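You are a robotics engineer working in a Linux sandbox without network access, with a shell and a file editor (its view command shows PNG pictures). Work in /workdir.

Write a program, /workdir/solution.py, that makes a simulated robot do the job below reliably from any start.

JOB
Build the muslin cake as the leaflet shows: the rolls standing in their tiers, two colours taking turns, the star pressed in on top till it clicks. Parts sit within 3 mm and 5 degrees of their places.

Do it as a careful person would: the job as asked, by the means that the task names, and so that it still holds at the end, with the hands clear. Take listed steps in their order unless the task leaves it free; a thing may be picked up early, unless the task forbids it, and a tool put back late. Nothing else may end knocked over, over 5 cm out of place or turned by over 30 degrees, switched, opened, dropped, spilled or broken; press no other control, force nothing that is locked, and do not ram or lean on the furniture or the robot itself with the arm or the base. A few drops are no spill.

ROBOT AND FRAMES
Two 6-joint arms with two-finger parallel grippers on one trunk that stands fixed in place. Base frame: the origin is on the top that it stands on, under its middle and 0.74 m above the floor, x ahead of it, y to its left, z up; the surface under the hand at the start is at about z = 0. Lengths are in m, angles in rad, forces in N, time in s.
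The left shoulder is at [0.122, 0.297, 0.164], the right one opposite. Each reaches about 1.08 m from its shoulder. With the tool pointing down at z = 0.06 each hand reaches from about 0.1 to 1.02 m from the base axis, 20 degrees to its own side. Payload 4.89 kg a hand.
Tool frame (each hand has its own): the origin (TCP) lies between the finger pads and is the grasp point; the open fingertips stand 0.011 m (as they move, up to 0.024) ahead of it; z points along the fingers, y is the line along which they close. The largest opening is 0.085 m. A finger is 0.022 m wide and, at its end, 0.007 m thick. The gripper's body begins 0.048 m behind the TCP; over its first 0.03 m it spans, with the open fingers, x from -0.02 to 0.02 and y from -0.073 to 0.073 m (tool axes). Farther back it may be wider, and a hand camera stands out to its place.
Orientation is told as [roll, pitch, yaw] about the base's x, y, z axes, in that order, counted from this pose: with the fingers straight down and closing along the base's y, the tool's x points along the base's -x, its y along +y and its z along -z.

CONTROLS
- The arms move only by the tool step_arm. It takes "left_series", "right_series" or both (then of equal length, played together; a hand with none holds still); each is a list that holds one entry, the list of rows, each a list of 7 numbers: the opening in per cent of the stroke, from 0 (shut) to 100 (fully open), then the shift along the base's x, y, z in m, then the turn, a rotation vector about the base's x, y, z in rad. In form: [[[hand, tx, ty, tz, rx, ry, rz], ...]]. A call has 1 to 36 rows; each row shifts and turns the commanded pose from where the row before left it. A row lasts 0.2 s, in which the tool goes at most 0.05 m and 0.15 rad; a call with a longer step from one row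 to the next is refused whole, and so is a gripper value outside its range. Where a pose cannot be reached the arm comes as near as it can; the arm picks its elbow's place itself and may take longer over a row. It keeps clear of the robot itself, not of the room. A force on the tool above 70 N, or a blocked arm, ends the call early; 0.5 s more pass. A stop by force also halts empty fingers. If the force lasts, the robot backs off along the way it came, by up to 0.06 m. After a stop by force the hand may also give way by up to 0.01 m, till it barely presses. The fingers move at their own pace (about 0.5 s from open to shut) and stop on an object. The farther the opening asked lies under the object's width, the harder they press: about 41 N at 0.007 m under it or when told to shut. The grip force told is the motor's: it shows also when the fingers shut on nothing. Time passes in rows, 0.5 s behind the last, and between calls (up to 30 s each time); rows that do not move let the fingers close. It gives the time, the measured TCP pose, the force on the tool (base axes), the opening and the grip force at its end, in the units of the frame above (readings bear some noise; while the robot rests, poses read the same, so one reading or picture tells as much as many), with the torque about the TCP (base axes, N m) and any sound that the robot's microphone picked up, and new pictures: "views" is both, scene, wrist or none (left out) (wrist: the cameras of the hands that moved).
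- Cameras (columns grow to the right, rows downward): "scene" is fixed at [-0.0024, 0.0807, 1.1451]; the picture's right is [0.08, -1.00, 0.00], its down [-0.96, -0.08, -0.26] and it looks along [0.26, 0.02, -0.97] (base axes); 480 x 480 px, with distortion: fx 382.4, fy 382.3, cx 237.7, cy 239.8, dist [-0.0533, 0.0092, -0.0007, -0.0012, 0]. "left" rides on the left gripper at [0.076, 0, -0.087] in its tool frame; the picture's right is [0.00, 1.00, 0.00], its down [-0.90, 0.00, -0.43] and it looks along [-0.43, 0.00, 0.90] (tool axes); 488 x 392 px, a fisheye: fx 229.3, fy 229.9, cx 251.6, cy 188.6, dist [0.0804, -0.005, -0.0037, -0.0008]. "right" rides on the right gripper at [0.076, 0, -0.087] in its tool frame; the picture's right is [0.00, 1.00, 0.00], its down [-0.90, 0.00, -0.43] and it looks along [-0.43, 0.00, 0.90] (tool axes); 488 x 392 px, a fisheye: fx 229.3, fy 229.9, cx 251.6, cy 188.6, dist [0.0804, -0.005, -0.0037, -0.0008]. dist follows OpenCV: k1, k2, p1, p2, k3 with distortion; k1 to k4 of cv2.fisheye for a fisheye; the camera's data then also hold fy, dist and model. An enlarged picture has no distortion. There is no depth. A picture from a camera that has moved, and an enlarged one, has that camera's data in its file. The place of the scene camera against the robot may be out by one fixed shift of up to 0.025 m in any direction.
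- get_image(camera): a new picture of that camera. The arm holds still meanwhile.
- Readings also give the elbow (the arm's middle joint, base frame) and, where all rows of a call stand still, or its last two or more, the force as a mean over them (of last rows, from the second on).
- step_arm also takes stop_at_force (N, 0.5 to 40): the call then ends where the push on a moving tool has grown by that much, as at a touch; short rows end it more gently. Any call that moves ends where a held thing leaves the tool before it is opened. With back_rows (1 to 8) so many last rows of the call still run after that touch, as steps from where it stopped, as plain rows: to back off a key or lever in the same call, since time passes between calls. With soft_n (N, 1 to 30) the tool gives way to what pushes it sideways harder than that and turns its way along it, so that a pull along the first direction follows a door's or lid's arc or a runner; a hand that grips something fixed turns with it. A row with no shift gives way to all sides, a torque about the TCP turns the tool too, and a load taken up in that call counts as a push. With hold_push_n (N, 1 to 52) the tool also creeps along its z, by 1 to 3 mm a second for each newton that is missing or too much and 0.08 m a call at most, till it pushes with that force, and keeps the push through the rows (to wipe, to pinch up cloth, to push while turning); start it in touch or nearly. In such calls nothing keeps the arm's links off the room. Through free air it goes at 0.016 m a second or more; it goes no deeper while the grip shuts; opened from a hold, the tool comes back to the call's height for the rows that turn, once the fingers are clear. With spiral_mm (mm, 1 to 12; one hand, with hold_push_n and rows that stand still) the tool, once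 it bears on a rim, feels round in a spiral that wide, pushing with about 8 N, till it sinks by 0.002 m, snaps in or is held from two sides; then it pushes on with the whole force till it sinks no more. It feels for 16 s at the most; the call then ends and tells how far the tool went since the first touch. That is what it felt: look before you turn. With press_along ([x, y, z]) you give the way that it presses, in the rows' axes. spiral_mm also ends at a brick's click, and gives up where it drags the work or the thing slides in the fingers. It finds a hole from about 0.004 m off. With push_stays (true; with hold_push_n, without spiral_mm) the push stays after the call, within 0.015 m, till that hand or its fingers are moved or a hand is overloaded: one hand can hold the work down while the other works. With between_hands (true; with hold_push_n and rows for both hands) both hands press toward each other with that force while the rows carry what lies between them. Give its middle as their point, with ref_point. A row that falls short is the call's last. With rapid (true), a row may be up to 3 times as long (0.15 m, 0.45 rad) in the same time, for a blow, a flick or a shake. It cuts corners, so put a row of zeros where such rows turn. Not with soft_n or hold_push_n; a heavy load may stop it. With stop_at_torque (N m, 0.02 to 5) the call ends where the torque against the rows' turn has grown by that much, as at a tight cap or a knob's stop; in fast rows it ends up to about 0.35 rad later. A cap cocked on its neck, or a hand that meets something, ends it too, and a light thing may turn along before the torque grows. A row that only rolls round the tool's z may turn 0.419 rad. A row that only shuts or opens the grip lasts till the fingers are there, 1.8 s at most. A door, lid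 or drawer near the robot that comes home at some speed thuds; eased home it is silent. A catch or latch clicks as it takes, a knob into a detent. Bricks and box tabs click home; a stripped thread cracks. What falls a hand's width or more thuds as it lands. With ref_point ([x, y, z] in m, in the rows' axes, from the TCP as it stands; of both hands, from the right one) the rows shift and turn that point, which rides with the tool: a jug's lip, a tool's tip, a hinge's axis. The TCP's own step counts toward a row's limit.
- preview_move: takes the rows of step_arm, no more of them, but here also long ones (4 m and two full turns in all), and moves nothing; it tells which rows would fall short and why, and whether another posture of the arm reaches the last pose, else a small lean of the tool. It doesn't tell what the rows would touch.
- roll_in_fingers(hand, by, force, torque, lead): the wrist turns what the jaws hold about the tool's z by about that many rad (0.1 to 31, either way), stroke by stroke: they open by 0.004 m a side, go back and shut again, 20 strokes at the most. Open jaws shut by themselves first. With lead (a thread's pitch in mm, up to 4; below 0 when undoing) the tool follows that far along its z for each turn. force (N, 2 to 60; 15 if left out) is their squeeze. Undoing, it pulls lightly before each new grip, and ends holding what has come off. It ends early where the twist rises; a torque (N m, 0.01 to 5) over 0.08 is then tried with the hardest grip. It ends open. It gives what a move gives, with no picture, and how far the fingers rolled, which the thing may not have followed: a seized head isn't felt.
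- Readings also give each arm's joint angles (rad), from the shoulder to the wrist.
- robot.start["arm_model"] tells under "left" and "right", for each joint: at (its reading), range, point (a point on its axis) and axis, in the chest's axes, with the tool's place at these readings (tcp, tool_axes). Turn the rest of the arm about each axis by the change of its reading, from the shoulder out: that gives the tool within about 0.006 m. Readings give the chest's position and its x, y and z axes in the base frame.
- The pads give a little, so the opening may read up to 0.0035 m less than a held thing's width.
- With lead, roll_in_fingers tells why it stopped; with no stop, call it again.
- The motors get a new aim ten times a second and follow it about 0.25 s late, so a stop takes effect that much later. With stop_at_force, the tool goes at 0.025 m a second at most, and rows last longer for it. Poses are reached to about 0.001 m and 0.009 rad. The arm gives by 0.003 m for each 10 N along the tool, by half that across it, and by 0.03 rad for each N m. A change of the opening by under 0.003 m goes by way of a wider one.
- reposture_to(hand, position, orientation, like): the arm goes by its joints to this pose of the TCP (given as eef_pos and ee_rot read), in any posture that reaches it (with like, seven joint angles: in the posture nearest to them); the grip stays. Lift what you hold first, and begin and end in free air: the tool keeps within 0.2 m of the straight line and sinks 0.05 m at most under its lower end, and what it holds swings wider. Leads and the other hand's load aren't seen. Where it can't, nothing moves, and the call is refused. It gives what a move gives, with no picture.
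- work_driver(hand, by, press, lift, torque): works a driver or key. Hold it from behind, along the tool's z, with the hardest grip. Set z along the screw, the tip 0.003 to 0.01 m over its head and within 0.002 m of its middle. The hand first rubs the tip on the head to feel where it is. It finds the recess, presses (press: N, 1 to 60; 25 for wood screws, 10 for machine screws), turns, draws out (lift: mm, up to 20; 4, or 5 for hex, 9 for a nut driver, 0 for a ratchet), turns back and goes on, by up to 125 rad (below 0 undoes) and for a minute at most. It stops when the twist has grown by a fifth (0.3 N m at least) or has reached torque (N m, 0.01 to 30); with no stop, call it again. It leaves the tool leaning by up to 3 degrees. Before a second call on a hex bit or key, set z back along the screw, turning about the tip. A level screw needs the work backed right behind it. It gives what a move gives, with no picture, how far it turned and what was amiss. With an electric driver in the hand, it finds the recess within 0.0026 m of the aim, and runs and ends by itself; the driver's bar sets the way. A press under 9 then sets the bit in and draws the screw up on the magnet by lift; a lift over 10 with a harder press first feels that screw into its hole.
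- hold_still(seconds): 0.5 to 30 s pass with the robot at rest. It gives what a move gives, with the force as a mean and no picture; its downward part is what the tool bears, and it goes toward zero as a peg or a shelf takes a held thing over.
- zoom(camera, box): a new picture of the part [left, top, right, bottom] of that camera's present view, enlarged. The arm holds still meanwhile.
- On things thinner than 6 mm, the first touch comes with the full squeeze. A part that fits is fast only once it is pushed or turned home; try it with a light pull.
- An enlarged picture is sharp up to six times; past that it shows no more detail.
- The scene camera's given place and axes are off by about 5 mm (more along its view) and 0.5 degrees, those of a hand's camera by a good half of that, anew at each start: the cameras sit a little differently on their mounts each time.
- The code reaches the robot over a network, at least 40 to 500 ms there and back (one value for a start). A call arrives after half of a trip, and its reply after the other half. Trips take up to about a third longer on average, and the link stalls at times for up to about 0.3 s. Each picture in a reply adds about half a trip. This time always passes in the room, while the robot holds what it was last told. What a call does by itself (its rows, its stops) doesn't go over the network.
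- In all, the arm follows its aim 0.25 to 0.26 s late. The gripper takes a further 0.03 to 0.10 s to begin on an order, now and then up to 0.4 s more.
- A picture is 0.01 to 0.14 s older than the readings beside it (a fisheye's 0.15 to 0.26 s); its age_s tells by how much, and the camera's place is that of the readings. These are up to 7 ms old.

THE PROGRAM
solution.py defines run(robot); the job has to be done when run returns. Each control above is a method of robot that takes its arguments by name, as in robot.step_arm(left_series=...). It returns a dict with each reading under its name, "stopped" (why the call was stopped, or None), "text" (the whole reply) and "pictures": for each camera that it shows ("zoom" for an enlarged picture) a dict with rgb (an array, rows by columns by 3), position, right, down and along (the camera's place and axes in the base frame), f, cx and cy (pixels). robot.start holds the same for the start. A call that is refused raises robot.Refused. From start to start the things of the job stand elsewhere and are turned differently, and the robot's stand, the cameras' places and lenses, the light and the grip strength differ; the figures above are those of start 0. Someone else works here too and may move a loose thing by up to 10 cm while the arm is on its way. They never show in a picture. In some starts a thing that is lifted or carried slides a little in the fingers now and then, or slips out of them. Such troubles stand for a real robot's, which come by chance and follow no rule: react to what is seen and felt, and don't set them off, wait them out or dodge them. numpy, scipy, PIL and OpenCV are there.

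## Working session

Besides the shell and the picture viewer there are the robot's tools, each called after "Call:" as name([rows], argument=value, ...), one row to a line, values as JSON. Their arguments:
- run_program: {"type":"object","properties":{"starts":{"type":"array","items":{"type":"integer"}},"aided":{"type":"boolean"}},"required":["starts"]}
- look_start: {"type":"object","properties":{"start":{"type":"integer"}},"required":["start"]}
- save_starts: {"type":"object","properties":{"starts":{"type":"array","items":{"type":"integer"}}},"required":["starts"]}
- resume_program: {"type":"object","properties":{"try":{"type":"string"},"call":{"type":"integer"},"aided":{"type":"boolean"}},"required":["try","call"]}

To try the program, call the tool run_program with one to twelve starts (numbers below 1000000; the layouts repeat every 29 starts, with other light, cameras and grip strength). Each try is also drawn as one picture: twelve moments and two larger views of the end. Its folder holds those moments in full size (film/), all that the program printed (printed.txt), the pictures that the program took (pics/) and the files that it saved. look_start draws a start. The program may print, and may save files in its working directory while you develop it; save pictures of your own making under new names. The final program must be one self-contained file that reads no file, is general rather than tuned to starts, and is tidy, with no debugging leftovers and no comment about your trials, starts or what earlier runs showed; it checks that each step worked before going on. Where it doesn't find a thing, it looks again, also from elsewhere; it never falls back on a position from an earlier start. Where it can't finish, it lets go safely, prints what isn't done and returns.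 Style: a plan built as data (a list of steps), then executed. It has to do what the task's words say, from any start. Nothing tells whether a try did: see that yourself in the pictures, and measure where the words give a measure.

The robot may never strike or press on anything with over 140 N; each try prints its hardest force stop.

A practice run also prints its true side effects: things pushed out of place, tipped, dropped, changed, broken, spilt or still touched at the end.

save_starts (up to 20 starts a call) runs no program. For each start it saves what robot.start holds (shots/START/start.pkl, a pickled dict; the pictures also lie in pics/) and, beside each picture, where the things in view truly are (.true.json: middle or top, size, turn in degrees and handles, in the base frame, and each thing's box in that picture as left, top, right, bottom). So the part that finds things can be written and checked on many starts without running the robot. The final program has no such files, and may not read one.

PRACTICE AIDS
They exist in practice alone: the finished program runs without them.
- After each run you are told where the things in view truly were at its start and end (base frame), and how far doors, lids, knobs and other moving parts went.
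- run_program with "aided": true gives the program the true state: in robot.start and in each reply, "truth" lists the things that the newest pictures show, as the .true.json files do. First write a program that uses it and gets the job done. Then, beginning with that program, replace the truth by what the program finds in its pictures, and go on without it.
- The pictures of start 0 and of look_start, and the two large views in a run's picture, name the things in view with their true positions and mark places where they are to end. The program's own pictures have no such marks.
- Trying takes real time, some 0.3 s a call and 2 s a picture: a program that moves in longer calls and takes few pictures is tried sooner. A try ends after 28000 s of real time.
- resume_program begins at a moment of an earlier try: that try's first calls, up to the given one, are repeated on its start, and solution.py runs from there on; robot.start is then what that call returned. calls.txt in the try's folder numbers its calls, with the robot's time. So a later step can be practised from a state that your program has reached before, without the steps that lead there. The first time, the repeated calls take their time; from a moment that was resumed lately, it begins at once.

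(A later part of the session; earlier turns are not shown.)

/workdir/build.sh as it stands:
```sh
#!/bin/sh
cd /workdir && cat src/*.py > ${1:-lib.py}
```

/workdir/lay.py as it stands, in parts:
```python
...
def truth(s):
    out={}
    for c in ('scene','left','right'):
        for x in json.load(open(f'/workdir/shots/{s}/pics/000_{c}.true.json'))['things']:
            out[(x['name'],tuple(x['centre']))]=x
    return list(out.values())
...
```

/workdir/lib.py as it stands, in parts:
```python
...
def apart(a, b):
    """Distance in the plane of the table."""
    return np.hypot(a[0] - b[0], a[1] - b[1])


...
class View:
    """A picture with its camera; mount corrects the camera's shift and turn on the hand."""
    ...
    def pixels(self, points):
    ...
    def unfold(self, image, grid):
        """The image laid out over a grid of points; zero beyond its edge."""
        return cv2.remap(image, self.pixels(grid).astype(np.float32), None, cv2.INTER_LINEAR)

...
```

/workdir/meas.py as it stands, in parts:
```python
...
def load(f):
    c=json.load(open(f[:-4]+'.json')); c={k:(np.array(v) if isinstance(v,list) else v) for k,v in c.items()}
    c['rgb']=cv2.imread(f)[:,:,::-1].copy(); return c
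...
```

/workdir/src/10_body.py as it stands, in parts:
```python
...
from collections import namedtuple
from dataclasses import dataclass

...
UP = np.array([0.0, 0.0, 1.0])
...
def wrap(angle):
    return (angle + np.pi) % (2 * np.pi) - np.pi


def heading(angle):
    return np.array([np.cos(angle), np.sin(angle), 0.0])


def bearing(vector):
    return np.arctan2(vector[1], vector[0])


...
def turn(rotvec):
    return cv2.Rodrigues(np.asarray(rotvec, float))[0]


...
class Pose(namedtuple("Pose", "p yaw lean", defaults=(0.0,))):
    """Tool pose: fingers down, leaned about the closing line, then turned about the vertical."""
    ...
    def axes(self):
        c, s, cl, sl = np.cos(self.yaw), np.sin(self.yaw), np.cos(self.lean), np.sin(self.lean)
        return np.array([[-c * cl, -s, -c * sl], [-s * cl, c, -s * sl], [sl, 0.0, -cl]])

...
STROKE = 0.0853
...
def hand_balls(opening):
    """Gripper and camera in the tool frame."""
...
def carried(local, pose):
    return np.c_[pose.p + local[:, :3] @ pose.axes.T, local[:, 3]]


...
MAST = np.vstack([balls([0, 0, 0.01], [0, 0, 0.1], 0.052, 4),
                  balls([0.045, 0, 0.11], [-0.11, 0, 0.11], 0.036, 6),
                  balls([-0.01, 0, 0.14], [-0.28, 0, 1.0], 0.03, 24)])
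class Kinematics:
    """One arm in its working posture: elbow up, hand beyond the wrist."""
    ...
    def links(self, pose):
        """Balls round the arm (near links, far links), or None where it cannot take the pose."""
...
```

View /workdir/pics/a.png

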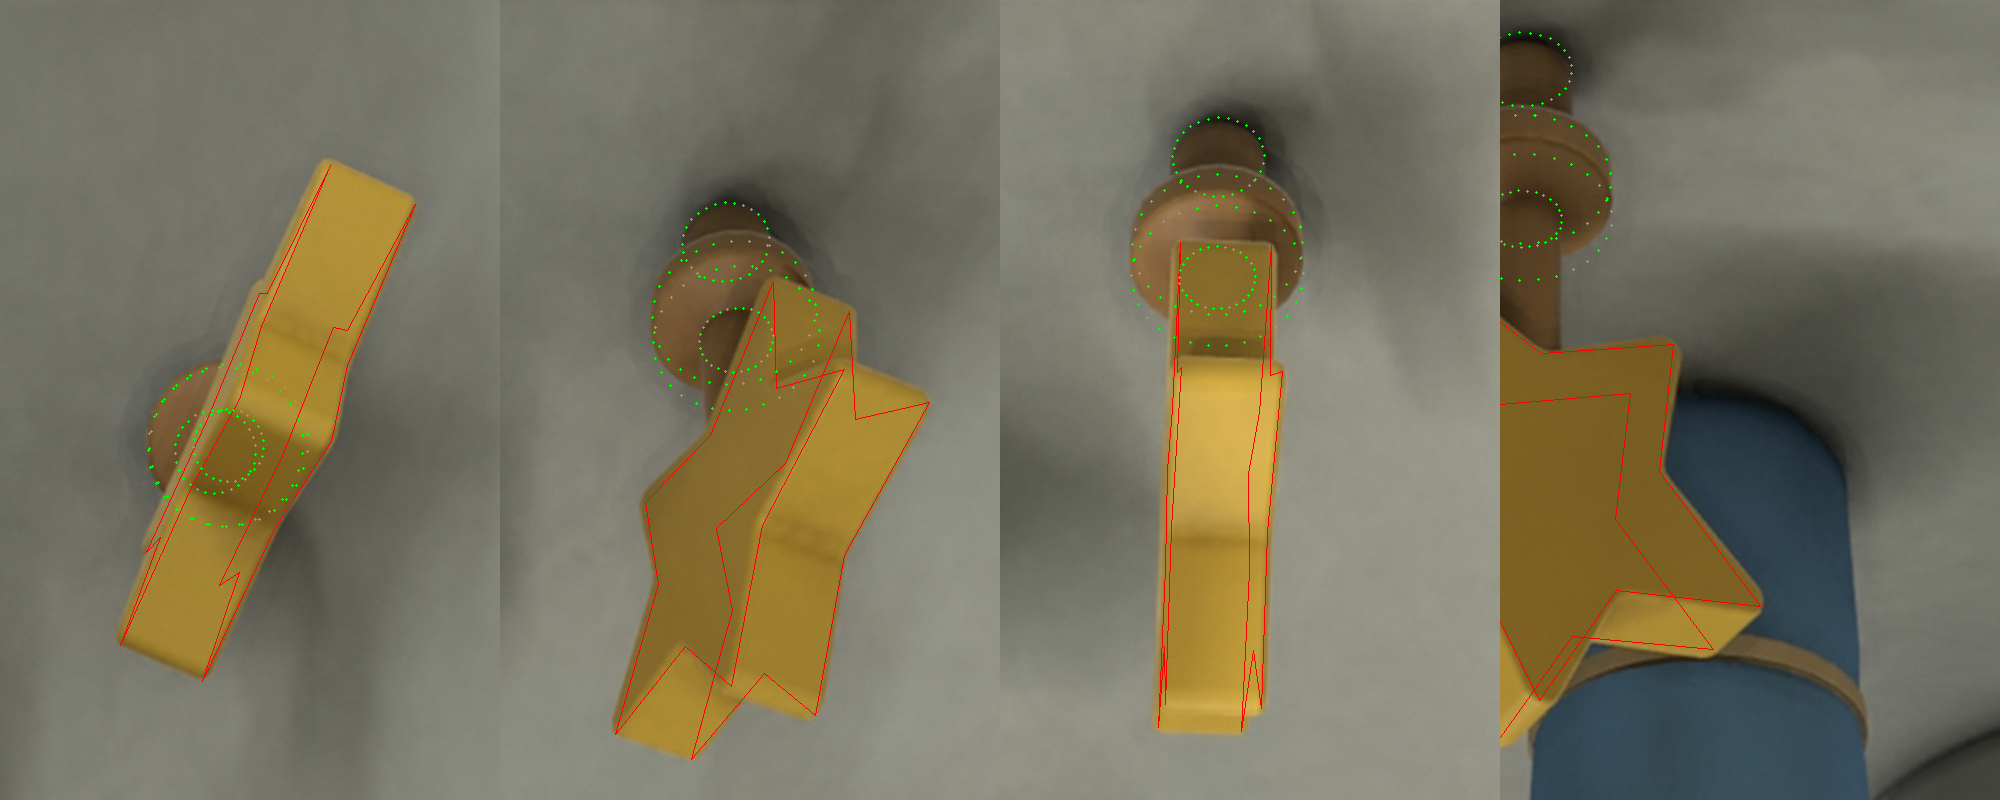

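```bash
cd /workdir
cat > sv.py <<'E'
import glob,pickle,sys; sys.path.insert(0,'/workdir')
from lib import *
from lay import truth
def surveys():
    o={}
    for f in sorted(glob.glob('runs/00[78]_start*/survey.pkl')): o[int(f.split('start')[1].split('/')[0])]=f
    return dict(sorted(o.items()))
def start(s): return pickle.load(open(f'shots/{s}/start.pkl','rb'))
E
cat > /tmp/m.py <<'E'
from sv import *
X,Y=np.meshgrid(np.arange(.9,-.15,-.003),np.arange(1.15,-.9,-.003),indexing='ij'); G=np.stack([X,Y,0*X],-1)
out=[]
for s,f in surveys().items():
    D=pickle.load(open(f,'rb')); best=np.full(X.shape,9.); im=np.zeros(X.shape+(3,),np.uint8)
    for d in D:
        v=View(d['pic']); uv=v.pixels(G)
        ok=(uv[...,1]>2)&(uv[...,1]<225)&(np.hypot(uv[...,0]-250,uv[...,1]-188)<250)&(uv[...,0]>2)&(uv[...,0]<485)
        dist=np.hypot(X-v.centre[0],Y-v.centre[1]); m=ok&(dist<best); best[m]=dist[m]; im[m]=v.unfold(v.rgb,G)[m]
    cv2.putText(im,str(s),(5,30),0,1,(255,0,0),2); out.append(im)
cv2.imwrite('pics/a.png',np.vstack([np.hstack(out[i:i+3]) for i in (0,3,6)])[:,:,::-1])
E
PYTHONPATH=. python3 /tmp/m.py
```

```text
Traceback (most recent call last):
  File "/tmp/m.py", line 1, in <module>
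    from sv import *
  File "/workdir/sv.py", line 2, in <module>
    from lib import *
  File "/workdir/lib.py", line 6, in <module>
    import cv2
ModuleNotFoundError: No module named 'cv2'
```

View /workdir/pics/a.png

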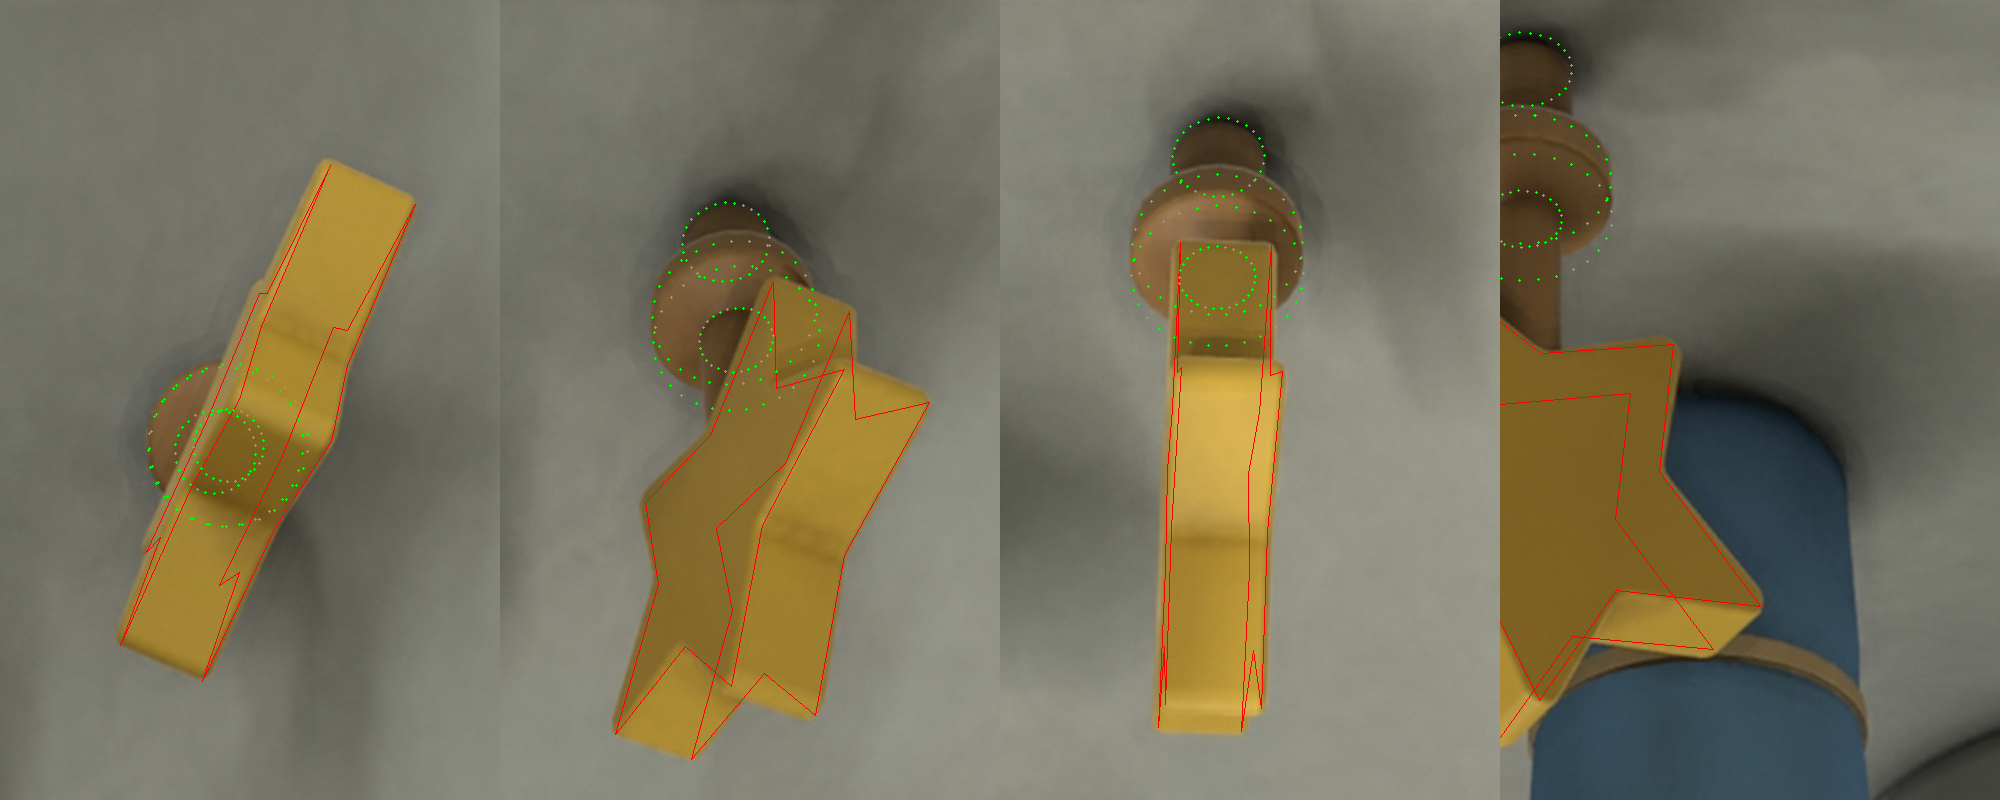

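```bash
cd /workdir; cp /tmp/m.py t_m.py && python3 t_m.py && echo ok
```

```text
ok
```

View /workdir/pics/a.png

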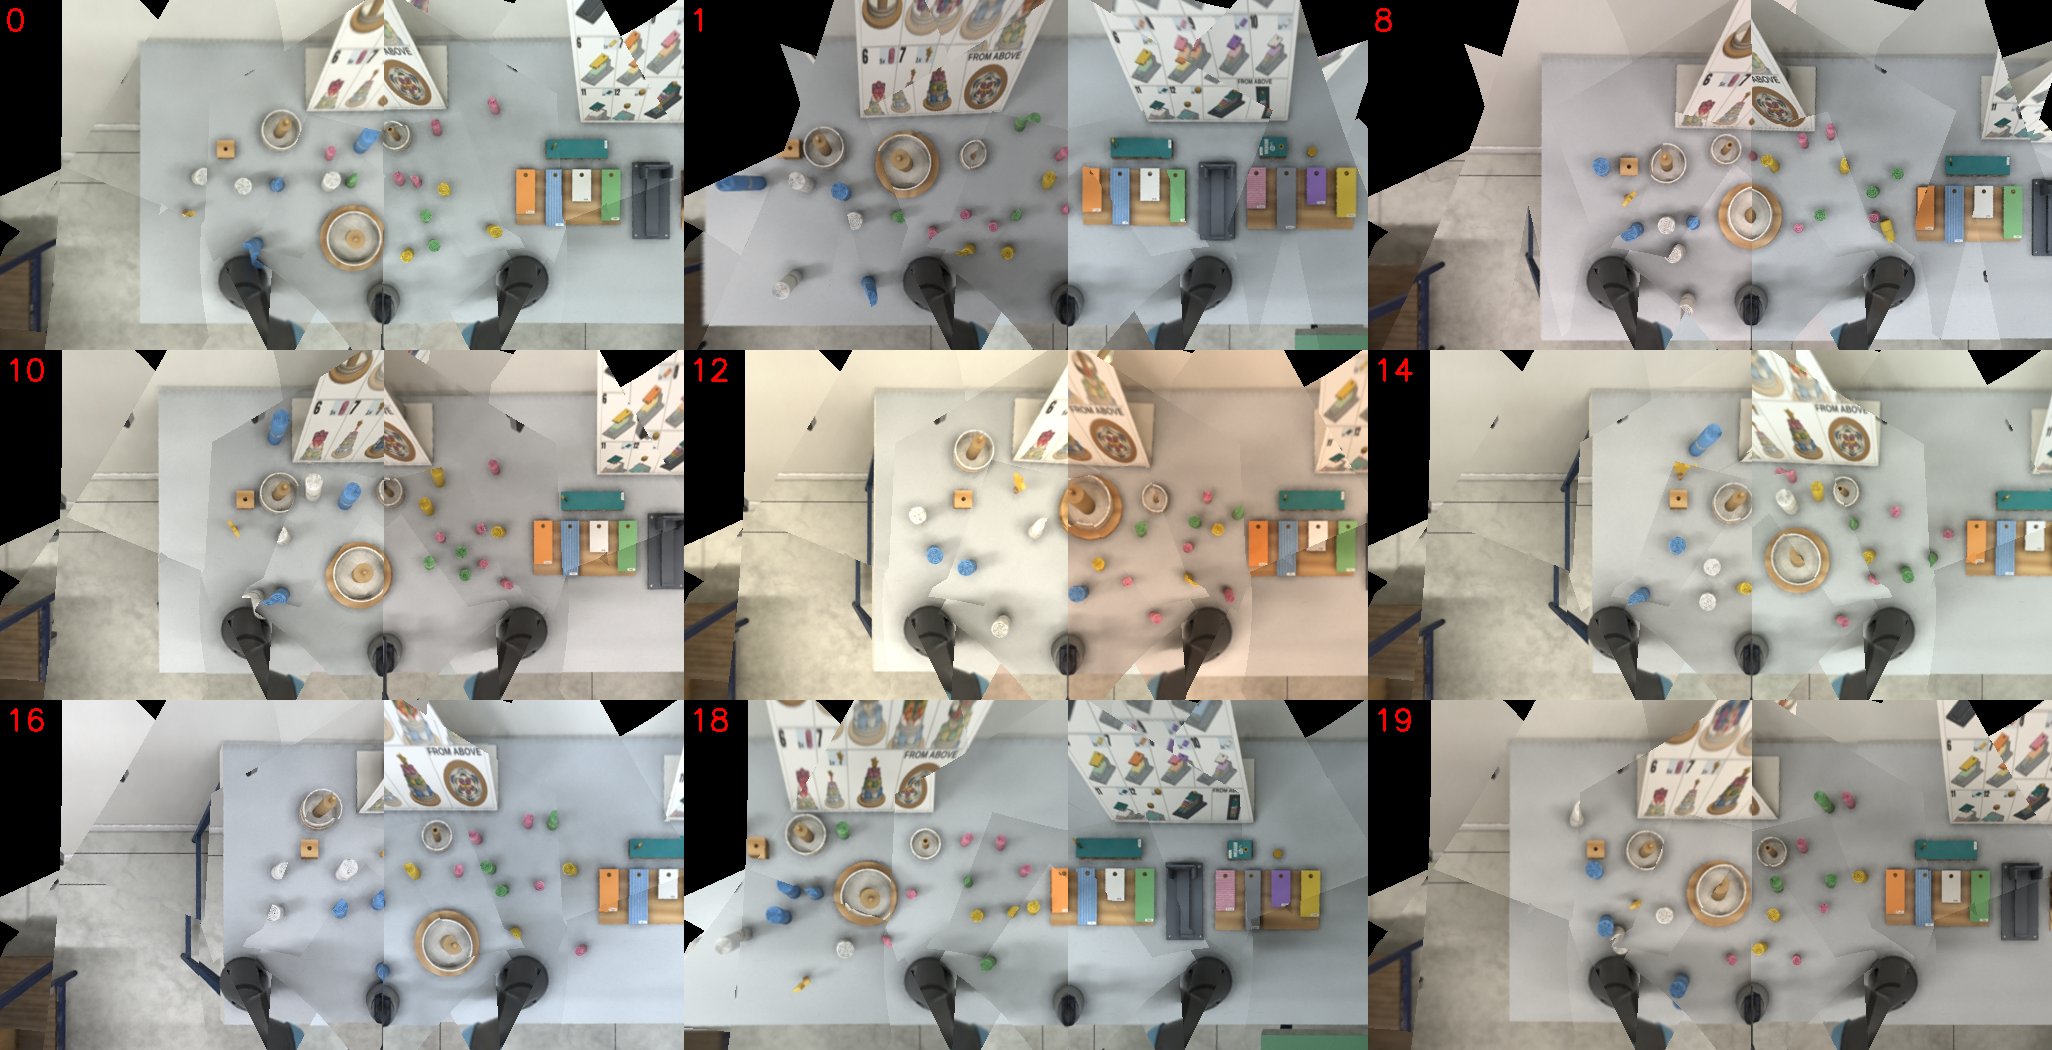

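```bash
cd /workdir && cat > t_m.py <<'E'
from sv import *
S=start(0); print(S['arm_model']['left']['range'],S['arm_model']['right']['range'])
# colour classes
pts=[]
for s,f in surveys().items():
    D=pickle.load(open(f,'rb')); T=truth(s); row=[]
    X,Y=np.meshgrid(np.arange(.1,.5,.01),np.arange(-.4,.7,.01)); G=np.stack([X,Y,0*X],-1)
    for arm in ('left','right'):
        V=[View(d['pic']) for d in D if d['arm']==arm]
        med=[]
        for v in V:
            uv=v.pixels(G); ok=(uv[...,1]>2)&(uv[...,1]<225)&(np.hypot(uv[...,0]-250,uv[...,1]-188)<230)
            if ok.sum()>300: med.append(np.median(v.unfold(v.rgb,G)[ok],0))
        med=np.array(med)+8; tint=np.median(med/med.mean(1,keepdims=True),0)
        print(s,arm,np.round(tint,3),np.round(np.log(med[:,0]/med[:,2]).std(),3),med.mean(1).astype(int))
        for x in T:
            for v in V:
                p=np.array(x['centre']); p[2]=x['foot_top_z'][1] if 'roll' in x['name'] else x['foot_top_z'][1]-.018
                uv=v.pixels(p)
                if 10<uv[1]<215 and abs(uv[0]-250)<180 and apart(p,v.centre)<.25:
                    c=cv2.blur(v.rgb,(5,5))[int(uv[1]+.5),int(uv[0]+.5)]; l=np.log((c+8.)/tint)
                    pts.append((l[0]-l[1],(l[0]+l[1])/2-l[2],*c))
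im=np.full((600,600,3),255,np.uint8)
for k in np.arange(-1.5,1.6,.5): cv2.line(im,(int(300+k*250),0),(int(300+k*250),600),(200,200,200)); cv2.line(im,(0,int(400-k*250)),(600,int(400-k*250)),(200,200,200))
for a,b,*c in pts: cv2.circle(im,(int(300+a*250),int(400-b*250)),3,tuple(int(v*.8) for v in c),-1)
# leaflet sweep
D=pickle.load(open(surveys()[0],'rb')); V=[View(d['pic']) for d in D]
Sg,Y=np.meshgrid(np.arange(.33,-.02,-.002),np.arange(.3,-.26,-.002),indexing='ij')
def lay(x0,ang):
    G=np.stack([x0+Sg*np.cos(ang),Y,Sg*np.sin(ang)],-1); I=[];W=[];C=[]
    for v in V:
        uv=v.pixels(G); ok=(uv[...,1]>2)&((uv[...,1]<220)|((uv[...,1]<320)&(abs(uv[...,0]-250)<70)))&(np.hypot(uv[...,0]-250,uv[...,1]-188)<245)
        c=v.unfold(v.rgb,G).astype(np.float32); g=np.log(c.mean(2)+10); I.append((cv2.GaussianBlur(g,(0,0),1.5)-cv2.GaussianBlur(g,(0,0),6))*ok); W.append(ok); C.append(c*ok[...,None])
    I=np.array(I); return (I.sum(0)**2-(I*I).sum(0)).sum(),np.sum(C,0)/np.maximum(np.sum(W,0),1)[...,None]
b=max((lay(x0,np.radians(a))[0],x0,a) for x0 in np.arange(.555,.585,.005) for a in range(50,80,3)); print(b)
o=lay(b[1],np.radians(b[2]))[1].astype(np.uint8)
cv2.imwrite('pics/a.png',np.hstack([im,cv2.resize(o,(960,600))])[:,:,::-1])
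E
python3 t_m.py
```

```text
[[-2.96706, 2.96706], [-1.65806, 1.95477], [0.0, 0.0], [0.03491, 2.86234], [-1.15192, 4.76475], [-2.96706, 2.96706], [-3.05433, 3.05433]] [[-2.96706, 2.96706], [-1.65806, 1.95477], [0.0, 0.0], [0.03491, 2.86234], [-1.15192, 4.76475], [-2.96706, 2.96706], [-3.05433, 3.05433]]
0 left [0.997 1.016 0.987] 0.012 [184 175 187 173 195 188 188 188]
0 right [0.981 1.019 1.001] 0.007 [181 186 172 172 183 163]
1 left [1.012 0.997 0.994] 0.017 [133 134 135 132 152 140 130]
1 right [0.977 1.007 1.005] 0.014 [169 170 169 174 135 128]
8 left [1.035 0.984 0.98 ] 0.014 [171 183 180 168 187 190 162]
8 right [0.992 1.003 1.007] 0.018 [173 182 182 175 167 146]
10 left [1.01  1.007 0.983] 0.015 [180 188 195 160 189 216 190 168]
10 right [1.034 0.996 0.969] 0.01 [161 177 177 160 165 144]
12 left [1.053 1.017 0.931] 0.021 [222 227 211 195 228 212 179 199]
12 right [1.13  0.993 0.878] 0.031 [178 183 194 170 159 146]
14 left [1.039 1.015 0.946] 0.021 [182 196 178 178 203 172 148 168]
14 right [1.011 1.022 0.967] 0.011 [199 187 195 181 175 163]
16 left [0.987 0.999 1.014] 0.026 [193 193 171 176 194 173 163 170]
16 right [0.96 1.   1.04] 0.01 [187 184 193 176 173 160]
18 left [0.993 1.008 0.997] 0.022 [163 185 176 165 193 169 159 157]
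18 right [0.986 1.015 1.   ] 0.021 [155 169 175 144 116 107]
19 left [1.039 1.003 0.962] 0.017 [173 158 185 160 184 191 167 151]
19 right [1.026 1.006 0.968] 0.013 [152 164 161 170 155 133]
(np.float32(2828.6191), np.float64(0.5700000000000001), 59)
```

View /workdir/pics/a.png

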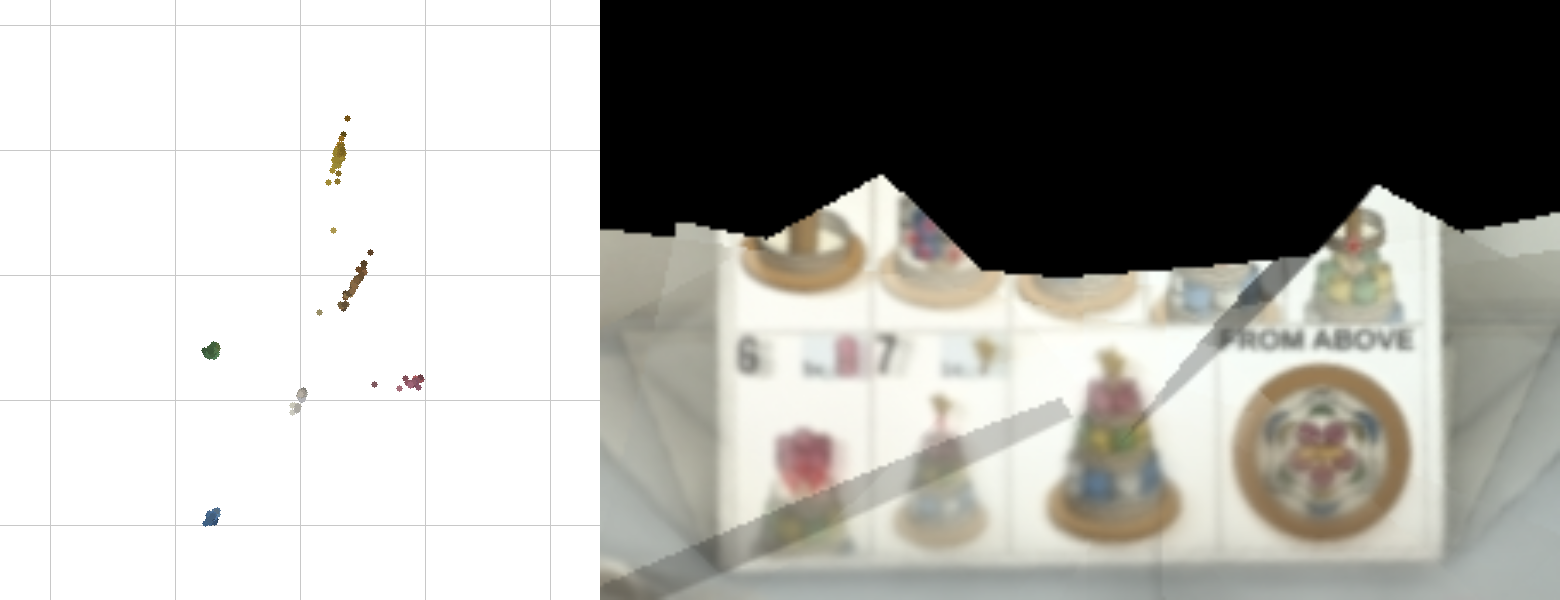

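```bash
cd /workdir
cat > src/15_parts.py <<'E'


# ---------------------------------------------------------------- the parts

Roll = namedtuple("Roll", "name radius height grip_depth")
Tray = namedtuple("Tray", "name radius height floor rim_in rim_out rim_top post post_top")
Star = namedtuple("Star", "name radius height middle notch thickness peg")

MUSLIN = Roll("muslin", 0.022, 0.075, 0.024)
CLOTH = Roll("face cloth", 0.0165, 0.058, 0.022)
SOCK = Roll("sock", 0.0135, 0.044, 0.017)
BOARD = Tray("board", 0.096, 0.118, 0.024, 0.0685, 0.0715, 0.056, 0.0225, 0.1)
WIDE = Tray("wide tier", 0.0555, 0.0805, 0.004, 0.052, 0.055, 0.03, 0.017, 0.063)
NARROW = Tray("narrow tier", 0.0425, 0.05, 0.004, 0.0392, 0.0422, 0.024, 0.01, 0.05)
STAR = Star("star", 0.026, 0.079, 0.0536, 0.0135, 0.01, 0.013)

KIT = [(BOARD, "wood", 1), (WIDE, "wood", 1), (NARROW, "wood", 1), (STAR, "gold", 1),
       (MUSLIN, "blue", 3), (MUSLIN, "white", 3), (CLOTH, "yellow", 3), (CLOTH, "green", 3),
       (SOCK, "pink", 5)]


@dataclass(eq=False)
class Thing:
    """A part in the room: the middle of its foot and the way its axis points."""
    shape: tuple
    colour: str
    foot: np.ndarray
    axis: np.ndarray
    score: float = 0.0
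    yaw: float = 0.0

    def __str__(self):
        return f"{self.colour} {self.shape.name}" if isinstance(self.shape, Roll) else self.shape.name

    def along(self, height):
        return self.foot + height * self.axis

    @property
    def middle(self):
        return self.along(self.shape.height / 2)

    @property
    def top(self):
        return self.along(self.shape.height)

    @property
    def upright(self):
        return self.axis[2] > 0.8

    def pillars(self):
        """Upright cylinders (x, y, radius, top) that contain it."""
        shape, (x, y, z) = self.shape, self.foot
        if not self.upright:
            reach = min(shape.radius, shape.height / 2)
            heights = np.linspace(0.6 * reach, shape.height - 0.6 * reach, 3)
            return [[*self.along(h)[:2], shape.radius + 0.002, self.along(h)[2] + shape.radius] for h in heights]
        if isinstance(shape, Tray):
            return [[x, y, shape.radius, z + shape.floor], [x, y, shape.rim_out, z + shape.rim_top],
                    [x, y, shape.post, z + shape.post_top], [x, y, 0.005, z + shape.height]]
        return [[x, y, shape.radius, z + shape.height]]
E
cat > src/20_view.py <<'E'


# ----------------------------------------------------------------- pictures

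# Hue angle, strength and spread of each colour in the plane of log colour ratios.
HUES = {"blue": (-2.21, 0.58, 0.35), "green": (2.64, 0.41, 0.4), "pink": (0.15, 0.45, 0.45),
        "yellow": (1.42, 1.0, 0.2), "gold": (1.34, 1.0, 0.2), "wood": (1.14, 0.5, 0.2)}


def blur(image, sigma):
    return cv2.GaussianBlur(image, (0, 0), sigma)


class View:
    """A picture with its camera. mount corrects the camera's place, tint its colour cast;
    blockers are balls that may hide things."""

    def __init__(self, picture, mount=np.zeros(6), tint=np.ones(3), blockers=()):
        self.picture, self.tint, self.blockers = picture, tint, blockers
        self.rgb = picture["rgb"]
        given = np.column_stack([picture["right"], picture["down"], picture["along"]])
        self.centre = picture["position"] + given @ mount[:3]
        self.axes = given @ turn(mount[3:])
        self.focal = np.array([picture["f"], picture.get("fy", picture["f"])])
        self.middle = np.array([picture["cx"], picture["cy"]])
        self.fisheye = picture.get("model") == "fisheye"

    def pixels(self, points):
        q = (np.asarray(points) - self.centre) @ self.axes
        if not self.fisheye:
            return self.middle + self.focal * q[..., :2] / np.maximum(q[..., 2:], 1e-3)
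        r = np.hypot(q[..., 0], q[..., 1])[..., None] + 1e-9
        angle = np.minimum(np.arctan2(r, q[..., 2:]), 1.5)
        angle = angle * np.polyval([*self.picture["dist"][::-1], 1], angle * angle)
        return self.middle + self.focal * q[..., :2] * angle / r

    def sample(self, image, points):
        """The image's values where these points show; beyond its edge the edge goes on."""
        uv = self.pixels(points)
        return map_coordinates(image, [uv[..., 1], uv[..., 0]], order=1, mode="nearest")

    def metres_per_pixel(self, point):
        return np.linalg.norm(point - self.centre) / self.focal[0]

    @cached_property
    def depth(self):
        """How far each pixel sees before it meets a blocker."""
        height, width = self.rgb.shape[:2]
        depth = np.full((height, width), 9.0, np.float32)
        if self.fisheye:
            v, u = np.mgrid[:height, :width]
            depth[np.hypot(u - self.middle[0], v - self.middle[1]) > 1.06 * self.focal[0]] = 0
        for *centre, radius in sorted(self.blockers, key=lambda ball: -np.linalg.norm(ball[:3] - self.centre)):
            ray = centre - self.centre
            distance = np.linalg.norm(ray)
            if ray @ self.axes[:, 2] > 0.2 * distance and distance > 1.3 * radius:
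                outline = circle(centre, radius / np.sqrt(1 - (radius / distance) ** 2) + 0.003, ray / distance, 14)
                cv2.fillConvexPoly(depth, self.pixels(outline).round().astype(np.int32), distance)
        return depth

    def sees(self, points):
        uv = self.pixels(points)
        depth = map_coordinates(self.depth, [uv[..., 1], uv[..., 0]], order=0)
        return depth > np.linalg.norm(points - self.centre, axis=-1)

    @cached_property
    def light(self):
        return np.log(self.rgb.astype(np.float32).mean(2) + 8)

    @cached_property
    def chroma(self):
        """Hue angle and strength of each pixel."""
        r, g, b = np.moveaxis(np.log((self.rgb + 8.0) / self.tint).astype(np.float32), 2, 0)
        return np.arctan2((r + g) / 2 - b, r - g), np.hypot((r + g) / 2 - b, r - g)

    @cached_property
    def relief(self):
        """Brightness against that of the table round about."""
        small = cv2.resize(self.rgb.mean(2).astype(np.uint8), None, fx=0.25, fy=0.25, interpolation=cv2.INTER_AREA)
        size = int(np.clip(0.02 * self.focal[0] / self.centre[2], 5, 30)) * 2 + 1
        ground = cv2.resize(cv2.medianBlur(small, size), self.rgb.shape[1::-1])
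        return self.light - np.log(ground.astype(np.float32) + 8)

    def likeness(self, colour):
        """How much each pixel shows this colour, from 0 to 1."""
        angle, strength = self.chroma
        if colour in HUES:
            hue, full, spread = HUES[colour]
            return np.clip(2.5 * strength / full - 0.7, 0, 1) * np.exp(-(wrap(angle - hue) / spread) ** 4)
        plain = np.clip(2 - strength / 0.12, 0, 1)
        if colour == "white":
            return plain * np.clip(cv2.dilate(self.relief, np.ones((2, 2))) / 0.12, 0, 1)
        if colour == "rim":
            ridge = cv2.morphologyEx(self.light, cv2.MORPH_TOPHAT, np.ones((5, 5)))
            return np.clip(2 - strength / 0.25, 0, 1) * np.clip(ridge / 0.12, 0, 1)
        if colour == "print":
            return np.clip(blur(self.light, 1.2) - blur(self.light, 4), -0.1, 0.1) * 10
        return np.maximum(np.clip(strength / 0.15 - 1, 0, 1), np.clip(4.6 - self.light, 0, 0.3) / 0.3)


def across(axis):
    """Two directions square to an axis and to each other."""
    first = np.cross(axis, [0.0, 1.0, 0.0] if abs(axis[2]) > 0.7 else UP)
    first /= -np.linalg.norm(first)
    return first, np.cross(axis, first)


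def circle(centre, radius, axis=UP, count=90):
    angle = np.linspace(0, 2 * np.pi, count, endpoint=False)[:, None]
    u, v = across(axis)
    return centre + radius * (np.cos(angle) * u + np.sin(angle) * v)
E
cat > src/30_scan.py <<'E'


# ------------------------------------------------ finding things on the table

CELL = 0.0025
LEAFLET_WIDTH, LEAFLET_LENGTH, LEAFLET_SLOPE = 0.42, 0.3, np.radians(60)


def table_tint(views):
    """The colour cast of one camera, taken from the grey table."""
    x, y = np.mgrid[0.0:0.55:0.01, -0.7:0.9:0.01]
    points = np.stack([x, y, 0 * x], -1).reshape(-1, 3)
    shades = np.vstack([np.column_stack([view.sample(view.rgb[..., c], points[view.sees(points)]) + 8.0
                                         for c in range(3)]) for view in views])
    return np.median(shades / shades.mean(1, keepdims=True), axis=0)


class Scan:
    """Several pictures laid over each other on level planes above a part of the table."""

    def __init__(self, views, low, high):
        self.views = views
        self.x, self.y = np.mgrid[low[0]:high[0]:CELL, low[1]:high[1]:CELL]
        self.images, self.planes = {}, {}

    def unfold(self, colour, grid):
        """Each view's likeness over a grid of points, with the weight that it deserves."""
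        for view in self.views:
            if (view, colour) not in self.images:
                self.images[view, colour] = view.likeness(colour).astype(np.float32)
            uv = view.pixels(grid).astype(np.float32)
            distance = np.linalg.norm(grid - view.centre, axis=-1).astype(np.float32)
            weight = (cv2.remap(view.depth, uv, None, cv2.INTER_NEAREST) > distance) * (0.4 / distance) ** 3
            yield cv2.remap(self.images[view, colour], uv, None, cv2.INTER_LINEAR), np.minimum(weight, 1)

    def plane(self, colour, z, slack=1):
        """How well the views agree that this colour lies at this height."""
        if (colour, z) not in self.planes:
            total, weights = 0.0, 0.08
            for image, weight in self.unfold(colour, np.stack([self.x, self.y, 0 * self.x + z], -1)):
                total = total + weight * cv2.dilate(image, np.ones((slack, slack)))
                weights = weights + weight
            self.planes[colour, z] = (total / weights) ** 2
        return self.planes[colour, z]

    @staticmethod
    def match(plane, outside, band=0.008, around=1.0):
        """Mean within a shape less the mean in a band round it; outside(x, y) is the distance from its edge."""
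        distance = outside(*np.mgrid[-34:35, -34:35] * CELL)
        inner, outer = distance < 0, (distance > 0.003) & (distance < 0.003 + band)
        return cv2.filter2D(plane, -1, inner / inner.sum() - around * outer / outer.sum())

    def disc(self, colour, z, radius, around=1.0):
        return self.match(self.plane(colour, z), lambda x, y: np.hypot(x, y) - radius, around=around)

    def bar(self, colour, z, length, width):
        """The best match of a bar at any bearing, and that bearing."""
        angles = np.linspace(0, np.pi, 18, endpoint=False)
        scores = np.array([self.match(self.plane(colour, z), lambda x, y, a=a: np.maximum(
            abs(x * np.cos(a) + y * np.sin(a)) - length / 2,
            abs(y * np.cos(a) - x * np.sin(a)) - width / 2)) for a in angles])
        return scores.max(0), angles[scores.argmax(0)]

    def peaks(self, score, least):
        best = (score >= cv2.dilate(score, np.ones((9, 9)))) & (score > least)
        return [((i, j), np.array([self.x[i, j], self.y[i, j], 0.0])) for i, j in np.argwhere(best)]

    def rolls(self, shape, colour):
        score = self.disc(colour, shape.height, shape.radius - 0.002)
        found = [Thing(shape, colour, p, UP, score[at]) for at, p in self.peaks(score, 0.2)]
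        score, angle = self.bar(colour, 1.4 * shape.radius, shape.height - 0.003, 1.6 * shape.radius)
        for at, p in self.peaks(score, 0.3):
            axis = heading(angle[at])
            found.append(Thing(shape, colour, p + shape.radius * UP - shape.height / 2 * axis, axis, score[at] - 0.05))
        return found

    def trays(self, shape, colour):
        rim = self.match(self.plane("rim", shape.rim_top, slack=2),
                         lambda x, y: abs(np.hypot(x, y) - shape.rim_in - 0.0015) - 0.002, 0.005)
        post = self.disc(colour, shape.post_top - 0.006, shape.post, around=0.0)
        score = 1.6 * np.sqrt(np.maximum(rim, 0) * post)
        return [Thing(shape, colour, p, UP, score[at]) for at, p in self.peaks(score, 0.3)]

    def stars(self, shape, colour):
        score, angle = self.bar(colour, shape.middle + 0.006, 1.7 * shape.radius, 1.2 * shape.thickness)
        return [Thing(shape, colour, p, UP, score[at], angle[at]) for at, p in self.peaks(score, 0.2)]

    def things(self):
        """All parts that show; where two claim one place, the likelier one."""
        finders = {Roll: self.rolls, Tray: self.trays, Star: self.stars}
        claims = [thing for shape, colour, _ in KIT for thing in finders[type(shape)](shape, colour)]
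        found = []
        for thing in sorted(claims, key=lambda claim: -claim.score):
            if all(apart(thing.middle, other.middle) > 0.8 * (thing.shape.radius + other.shape.radius)
                   for other in found):
                found.append(thing)
        return found

    def leaflets(self):
        """Where printed sheets lean: the middle of each one's lower edge."""
        up, y = np.mgrid[0.005:0.2:0.004, -1.2:1.2:0.004]
        edges, profiles = np.arange(0.4, 0.72, 0.005), []
        for edge in edges:
            grid = np.stack([edge + up * np.cos(LEAFLET_SLOPE), y, up * np.sin(LEAFLET_SLOPE)], -1)
            image, weight = np.array(list(self.unfold("print", grid))).transpose(1, 0, 2, 3)
            agreement = (image * weight).sum(0) ** 2 - ((image * weight) ** 2).sum(0)
            profiles.append((agreement / (weight.sum(0) ** 2 - (weight ** 2).sum(0) + 0.05)).mean(0))
        score = cv2.blur(np.array(profiles), (int(0.95 * LEAFLET_WIDTH / 0.004), 1))
        found = []
        while score.max() > 0.03:
            i, j = np.unravel_index(score.argmax(), score.shape)
            found.append(np.array([edges[i], y[0, j], score[i, j]]))
            score[:, abs(y[0] - y[0, j]) < LEAFLET_WIDTH] = 0
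        return found
E
sed -i 's/^from dataclasses import dataclass/from dataclasses import dataclass\nfrom functools import cached_property/' src/10_body.py
./build.sh; cat >> sv.py <<'E'
def views(s,f=None):
    D=pickle.load(open(f or surveys()[s],'rb')); S=start(s) if s<20 else start(0); K={n:Kinematics(S,n) for n in('left','right')}; V=[]
    for d in D:
        B=[MAST]+[k.column for k in K.values()]
        for n,k in K.items():
            p=Pose(*d['poses'][n]); B+=[*(k.links(p) or []),carried(hand_balls(STROKE),p)]
        V.append(View(d['pic'],blockers=np.vstack(B)))
    for n in K:
        mine=[v for v,d in zip(V,D) if d['arm']==n]; t=table_tint(mine)
        for v in mine: v.tint=t
    return V
def mosaic(sc,z=0.03):
    G=np.stack([sc.x,sc.y,0*sc.x+z],-1); T=0;W=1e-9
    for v in sc.views:
        uv=v.pixels(G).astype(np.float32); d=np.linalg.norm(G-v.centre,axis=-1); w=((cv2.remap(v.depth,uv,None,cv2.INTER_NEAREST)>d)*(.4/d)**10)[...,None]
        T=T+w*cv2.remap(v.rgb,uv,None,cv2.INTER_LINEAR)/v.tint; W=W+w
    return np.clip(T/W,0,255).astype(np.uint8)
E
cat > t_scan.py <<'E'
from sv import *
import time
out=[]
for s in [int(a) for a in sys.argv[1:]] or surveys():
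    t=time.time(); V=views(s); sc=Scan(V,(-.12,-.8),(.75,1.15)); F=sc.things(); t1=time.time()-t; L=sc.leaflets(); T=truth(s)
    print('==',s,round(t1),round(time.time()-t),np.round(L,3).tolist())
    for sh,c,n in KIT:
        o=[]
        for x in [x for x in F if x.shape is sh and x.colour==c][:n+3]:
            e=min(apart(x.middle,y['centre']) for y in T); o.append('%.2f%s%s'%(x.score,'' if x.upright else 'L','(%d)'%(e*1e3) if e<.02 else '[%.2f,%.2f]'%tuple(x.middle[:2]) if sh not in(SOCK,) else ''))
        print('  ',c,sh.name[:4],' '.join(o[:n]),'|',' '.join(o[n:]))
E
python3 t_scan.py 0 8 12
```

```text
== 0 52 57 [[0.53, -0.78, 0.413], [0.57, 0.008, 0.335]]
   wood boar 1.32(2) | 
   wood wide 1.14(4) | 
   wood narr 0.97(0) | 0.38[0.26,-0.61] 0.35[0.31,-0.43]
   gold star 0.51[0.27,0.59] | 
   blue musl 0.73(2) 0.65(2) 0.65(5) | 
   white musl 0.70(4) 0.63(2) 0.62(3) | 0.52L[0.33,-0.59] 0.47[0.00,-0.48] 0.42L[0.59,0.22]
   yellow face 0.68(1) 0.66(3) 0.65(4) | 
   green face 0.73(3) 0.70(3) 0.69(1) | 0.57L[0.26,-0.68] 0.47L[0.35,-0.68] 0.41L[0.30,-0.68]
   pink sock 0.70(1) 0.69 0.68 0.61 0.55 | 0.45
== 8 23 28 [[0.51, 0.028, 0.354], [0.475, -0.876, 0.131]]
   wood boar 1.40(1) | 0.34[-0.02,1.01]
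   wood wide 1.39(2) | 
   wood narr 1.30(0) | 0.39[0.21,-0.71] 0.36[0.26,-0.52]
   gold star 0.71[0.31,0.38] | 
   blue musl 0.87(1) 0.87(2) 0.84(1) | 
   white musl 0.84(2) 0.76(1) 0.56L[0.28,-0.69] | 0.48L[0.36,-0.80] 0.43[0.55,-0.05] 0.41[0.56,0.21]
   yellow face 0.77(6) 0.74(3) 0.73L(4) | 
   green face 0.88(3) 0.80(4) 0.77(3) | 0.47L[0.22,-0.76] 0.37L[0.31,-0.76] 0.28L[0.25,-0.76]
   pink sock 0.85 0.77 0.76 0.76(6) 0.61 | 0.40
== 12 26 30 [[0.52, -0.84, 0.26], [0.545, -0.068, 0.228]]
   wood boar 1.09(2) | 
   wood wide 0.93(3) | 0.34[0.25,-0.74]
   wood narr 1.04(0) | 0.35[0.31,-0.58] 0.32[0.05,1.00]
   gold star 0.52[0.48,0.16] | 
   blue musl 0.83(6) 0.77(5) 0.75(1) | 
   white musl 0.72(2) 0.54(1) 0.46[-0.00,-0.48] | 0.45L[0.33,-0.75] 0.44(3) 0.43[0.59,-0.11]
   yellow face 0.82(1) 0.79(2) 0.70(2) | 
   green face 0.86(1) 0.85(1) 0.69(3) | 0.37[0.27,-0.80] 0.36[0.35,-0.80] 0.30[0.30,-0.80]
   pink sock 0.79(3) 0.79 0.75 0.71 0.60 | 0.38/workdir/lib.py:426: RuntimeWarning: invalid value encountered in sqrt
  score = 1.6 * np.sqrt(np.maximum(rim, 0) * post)
```

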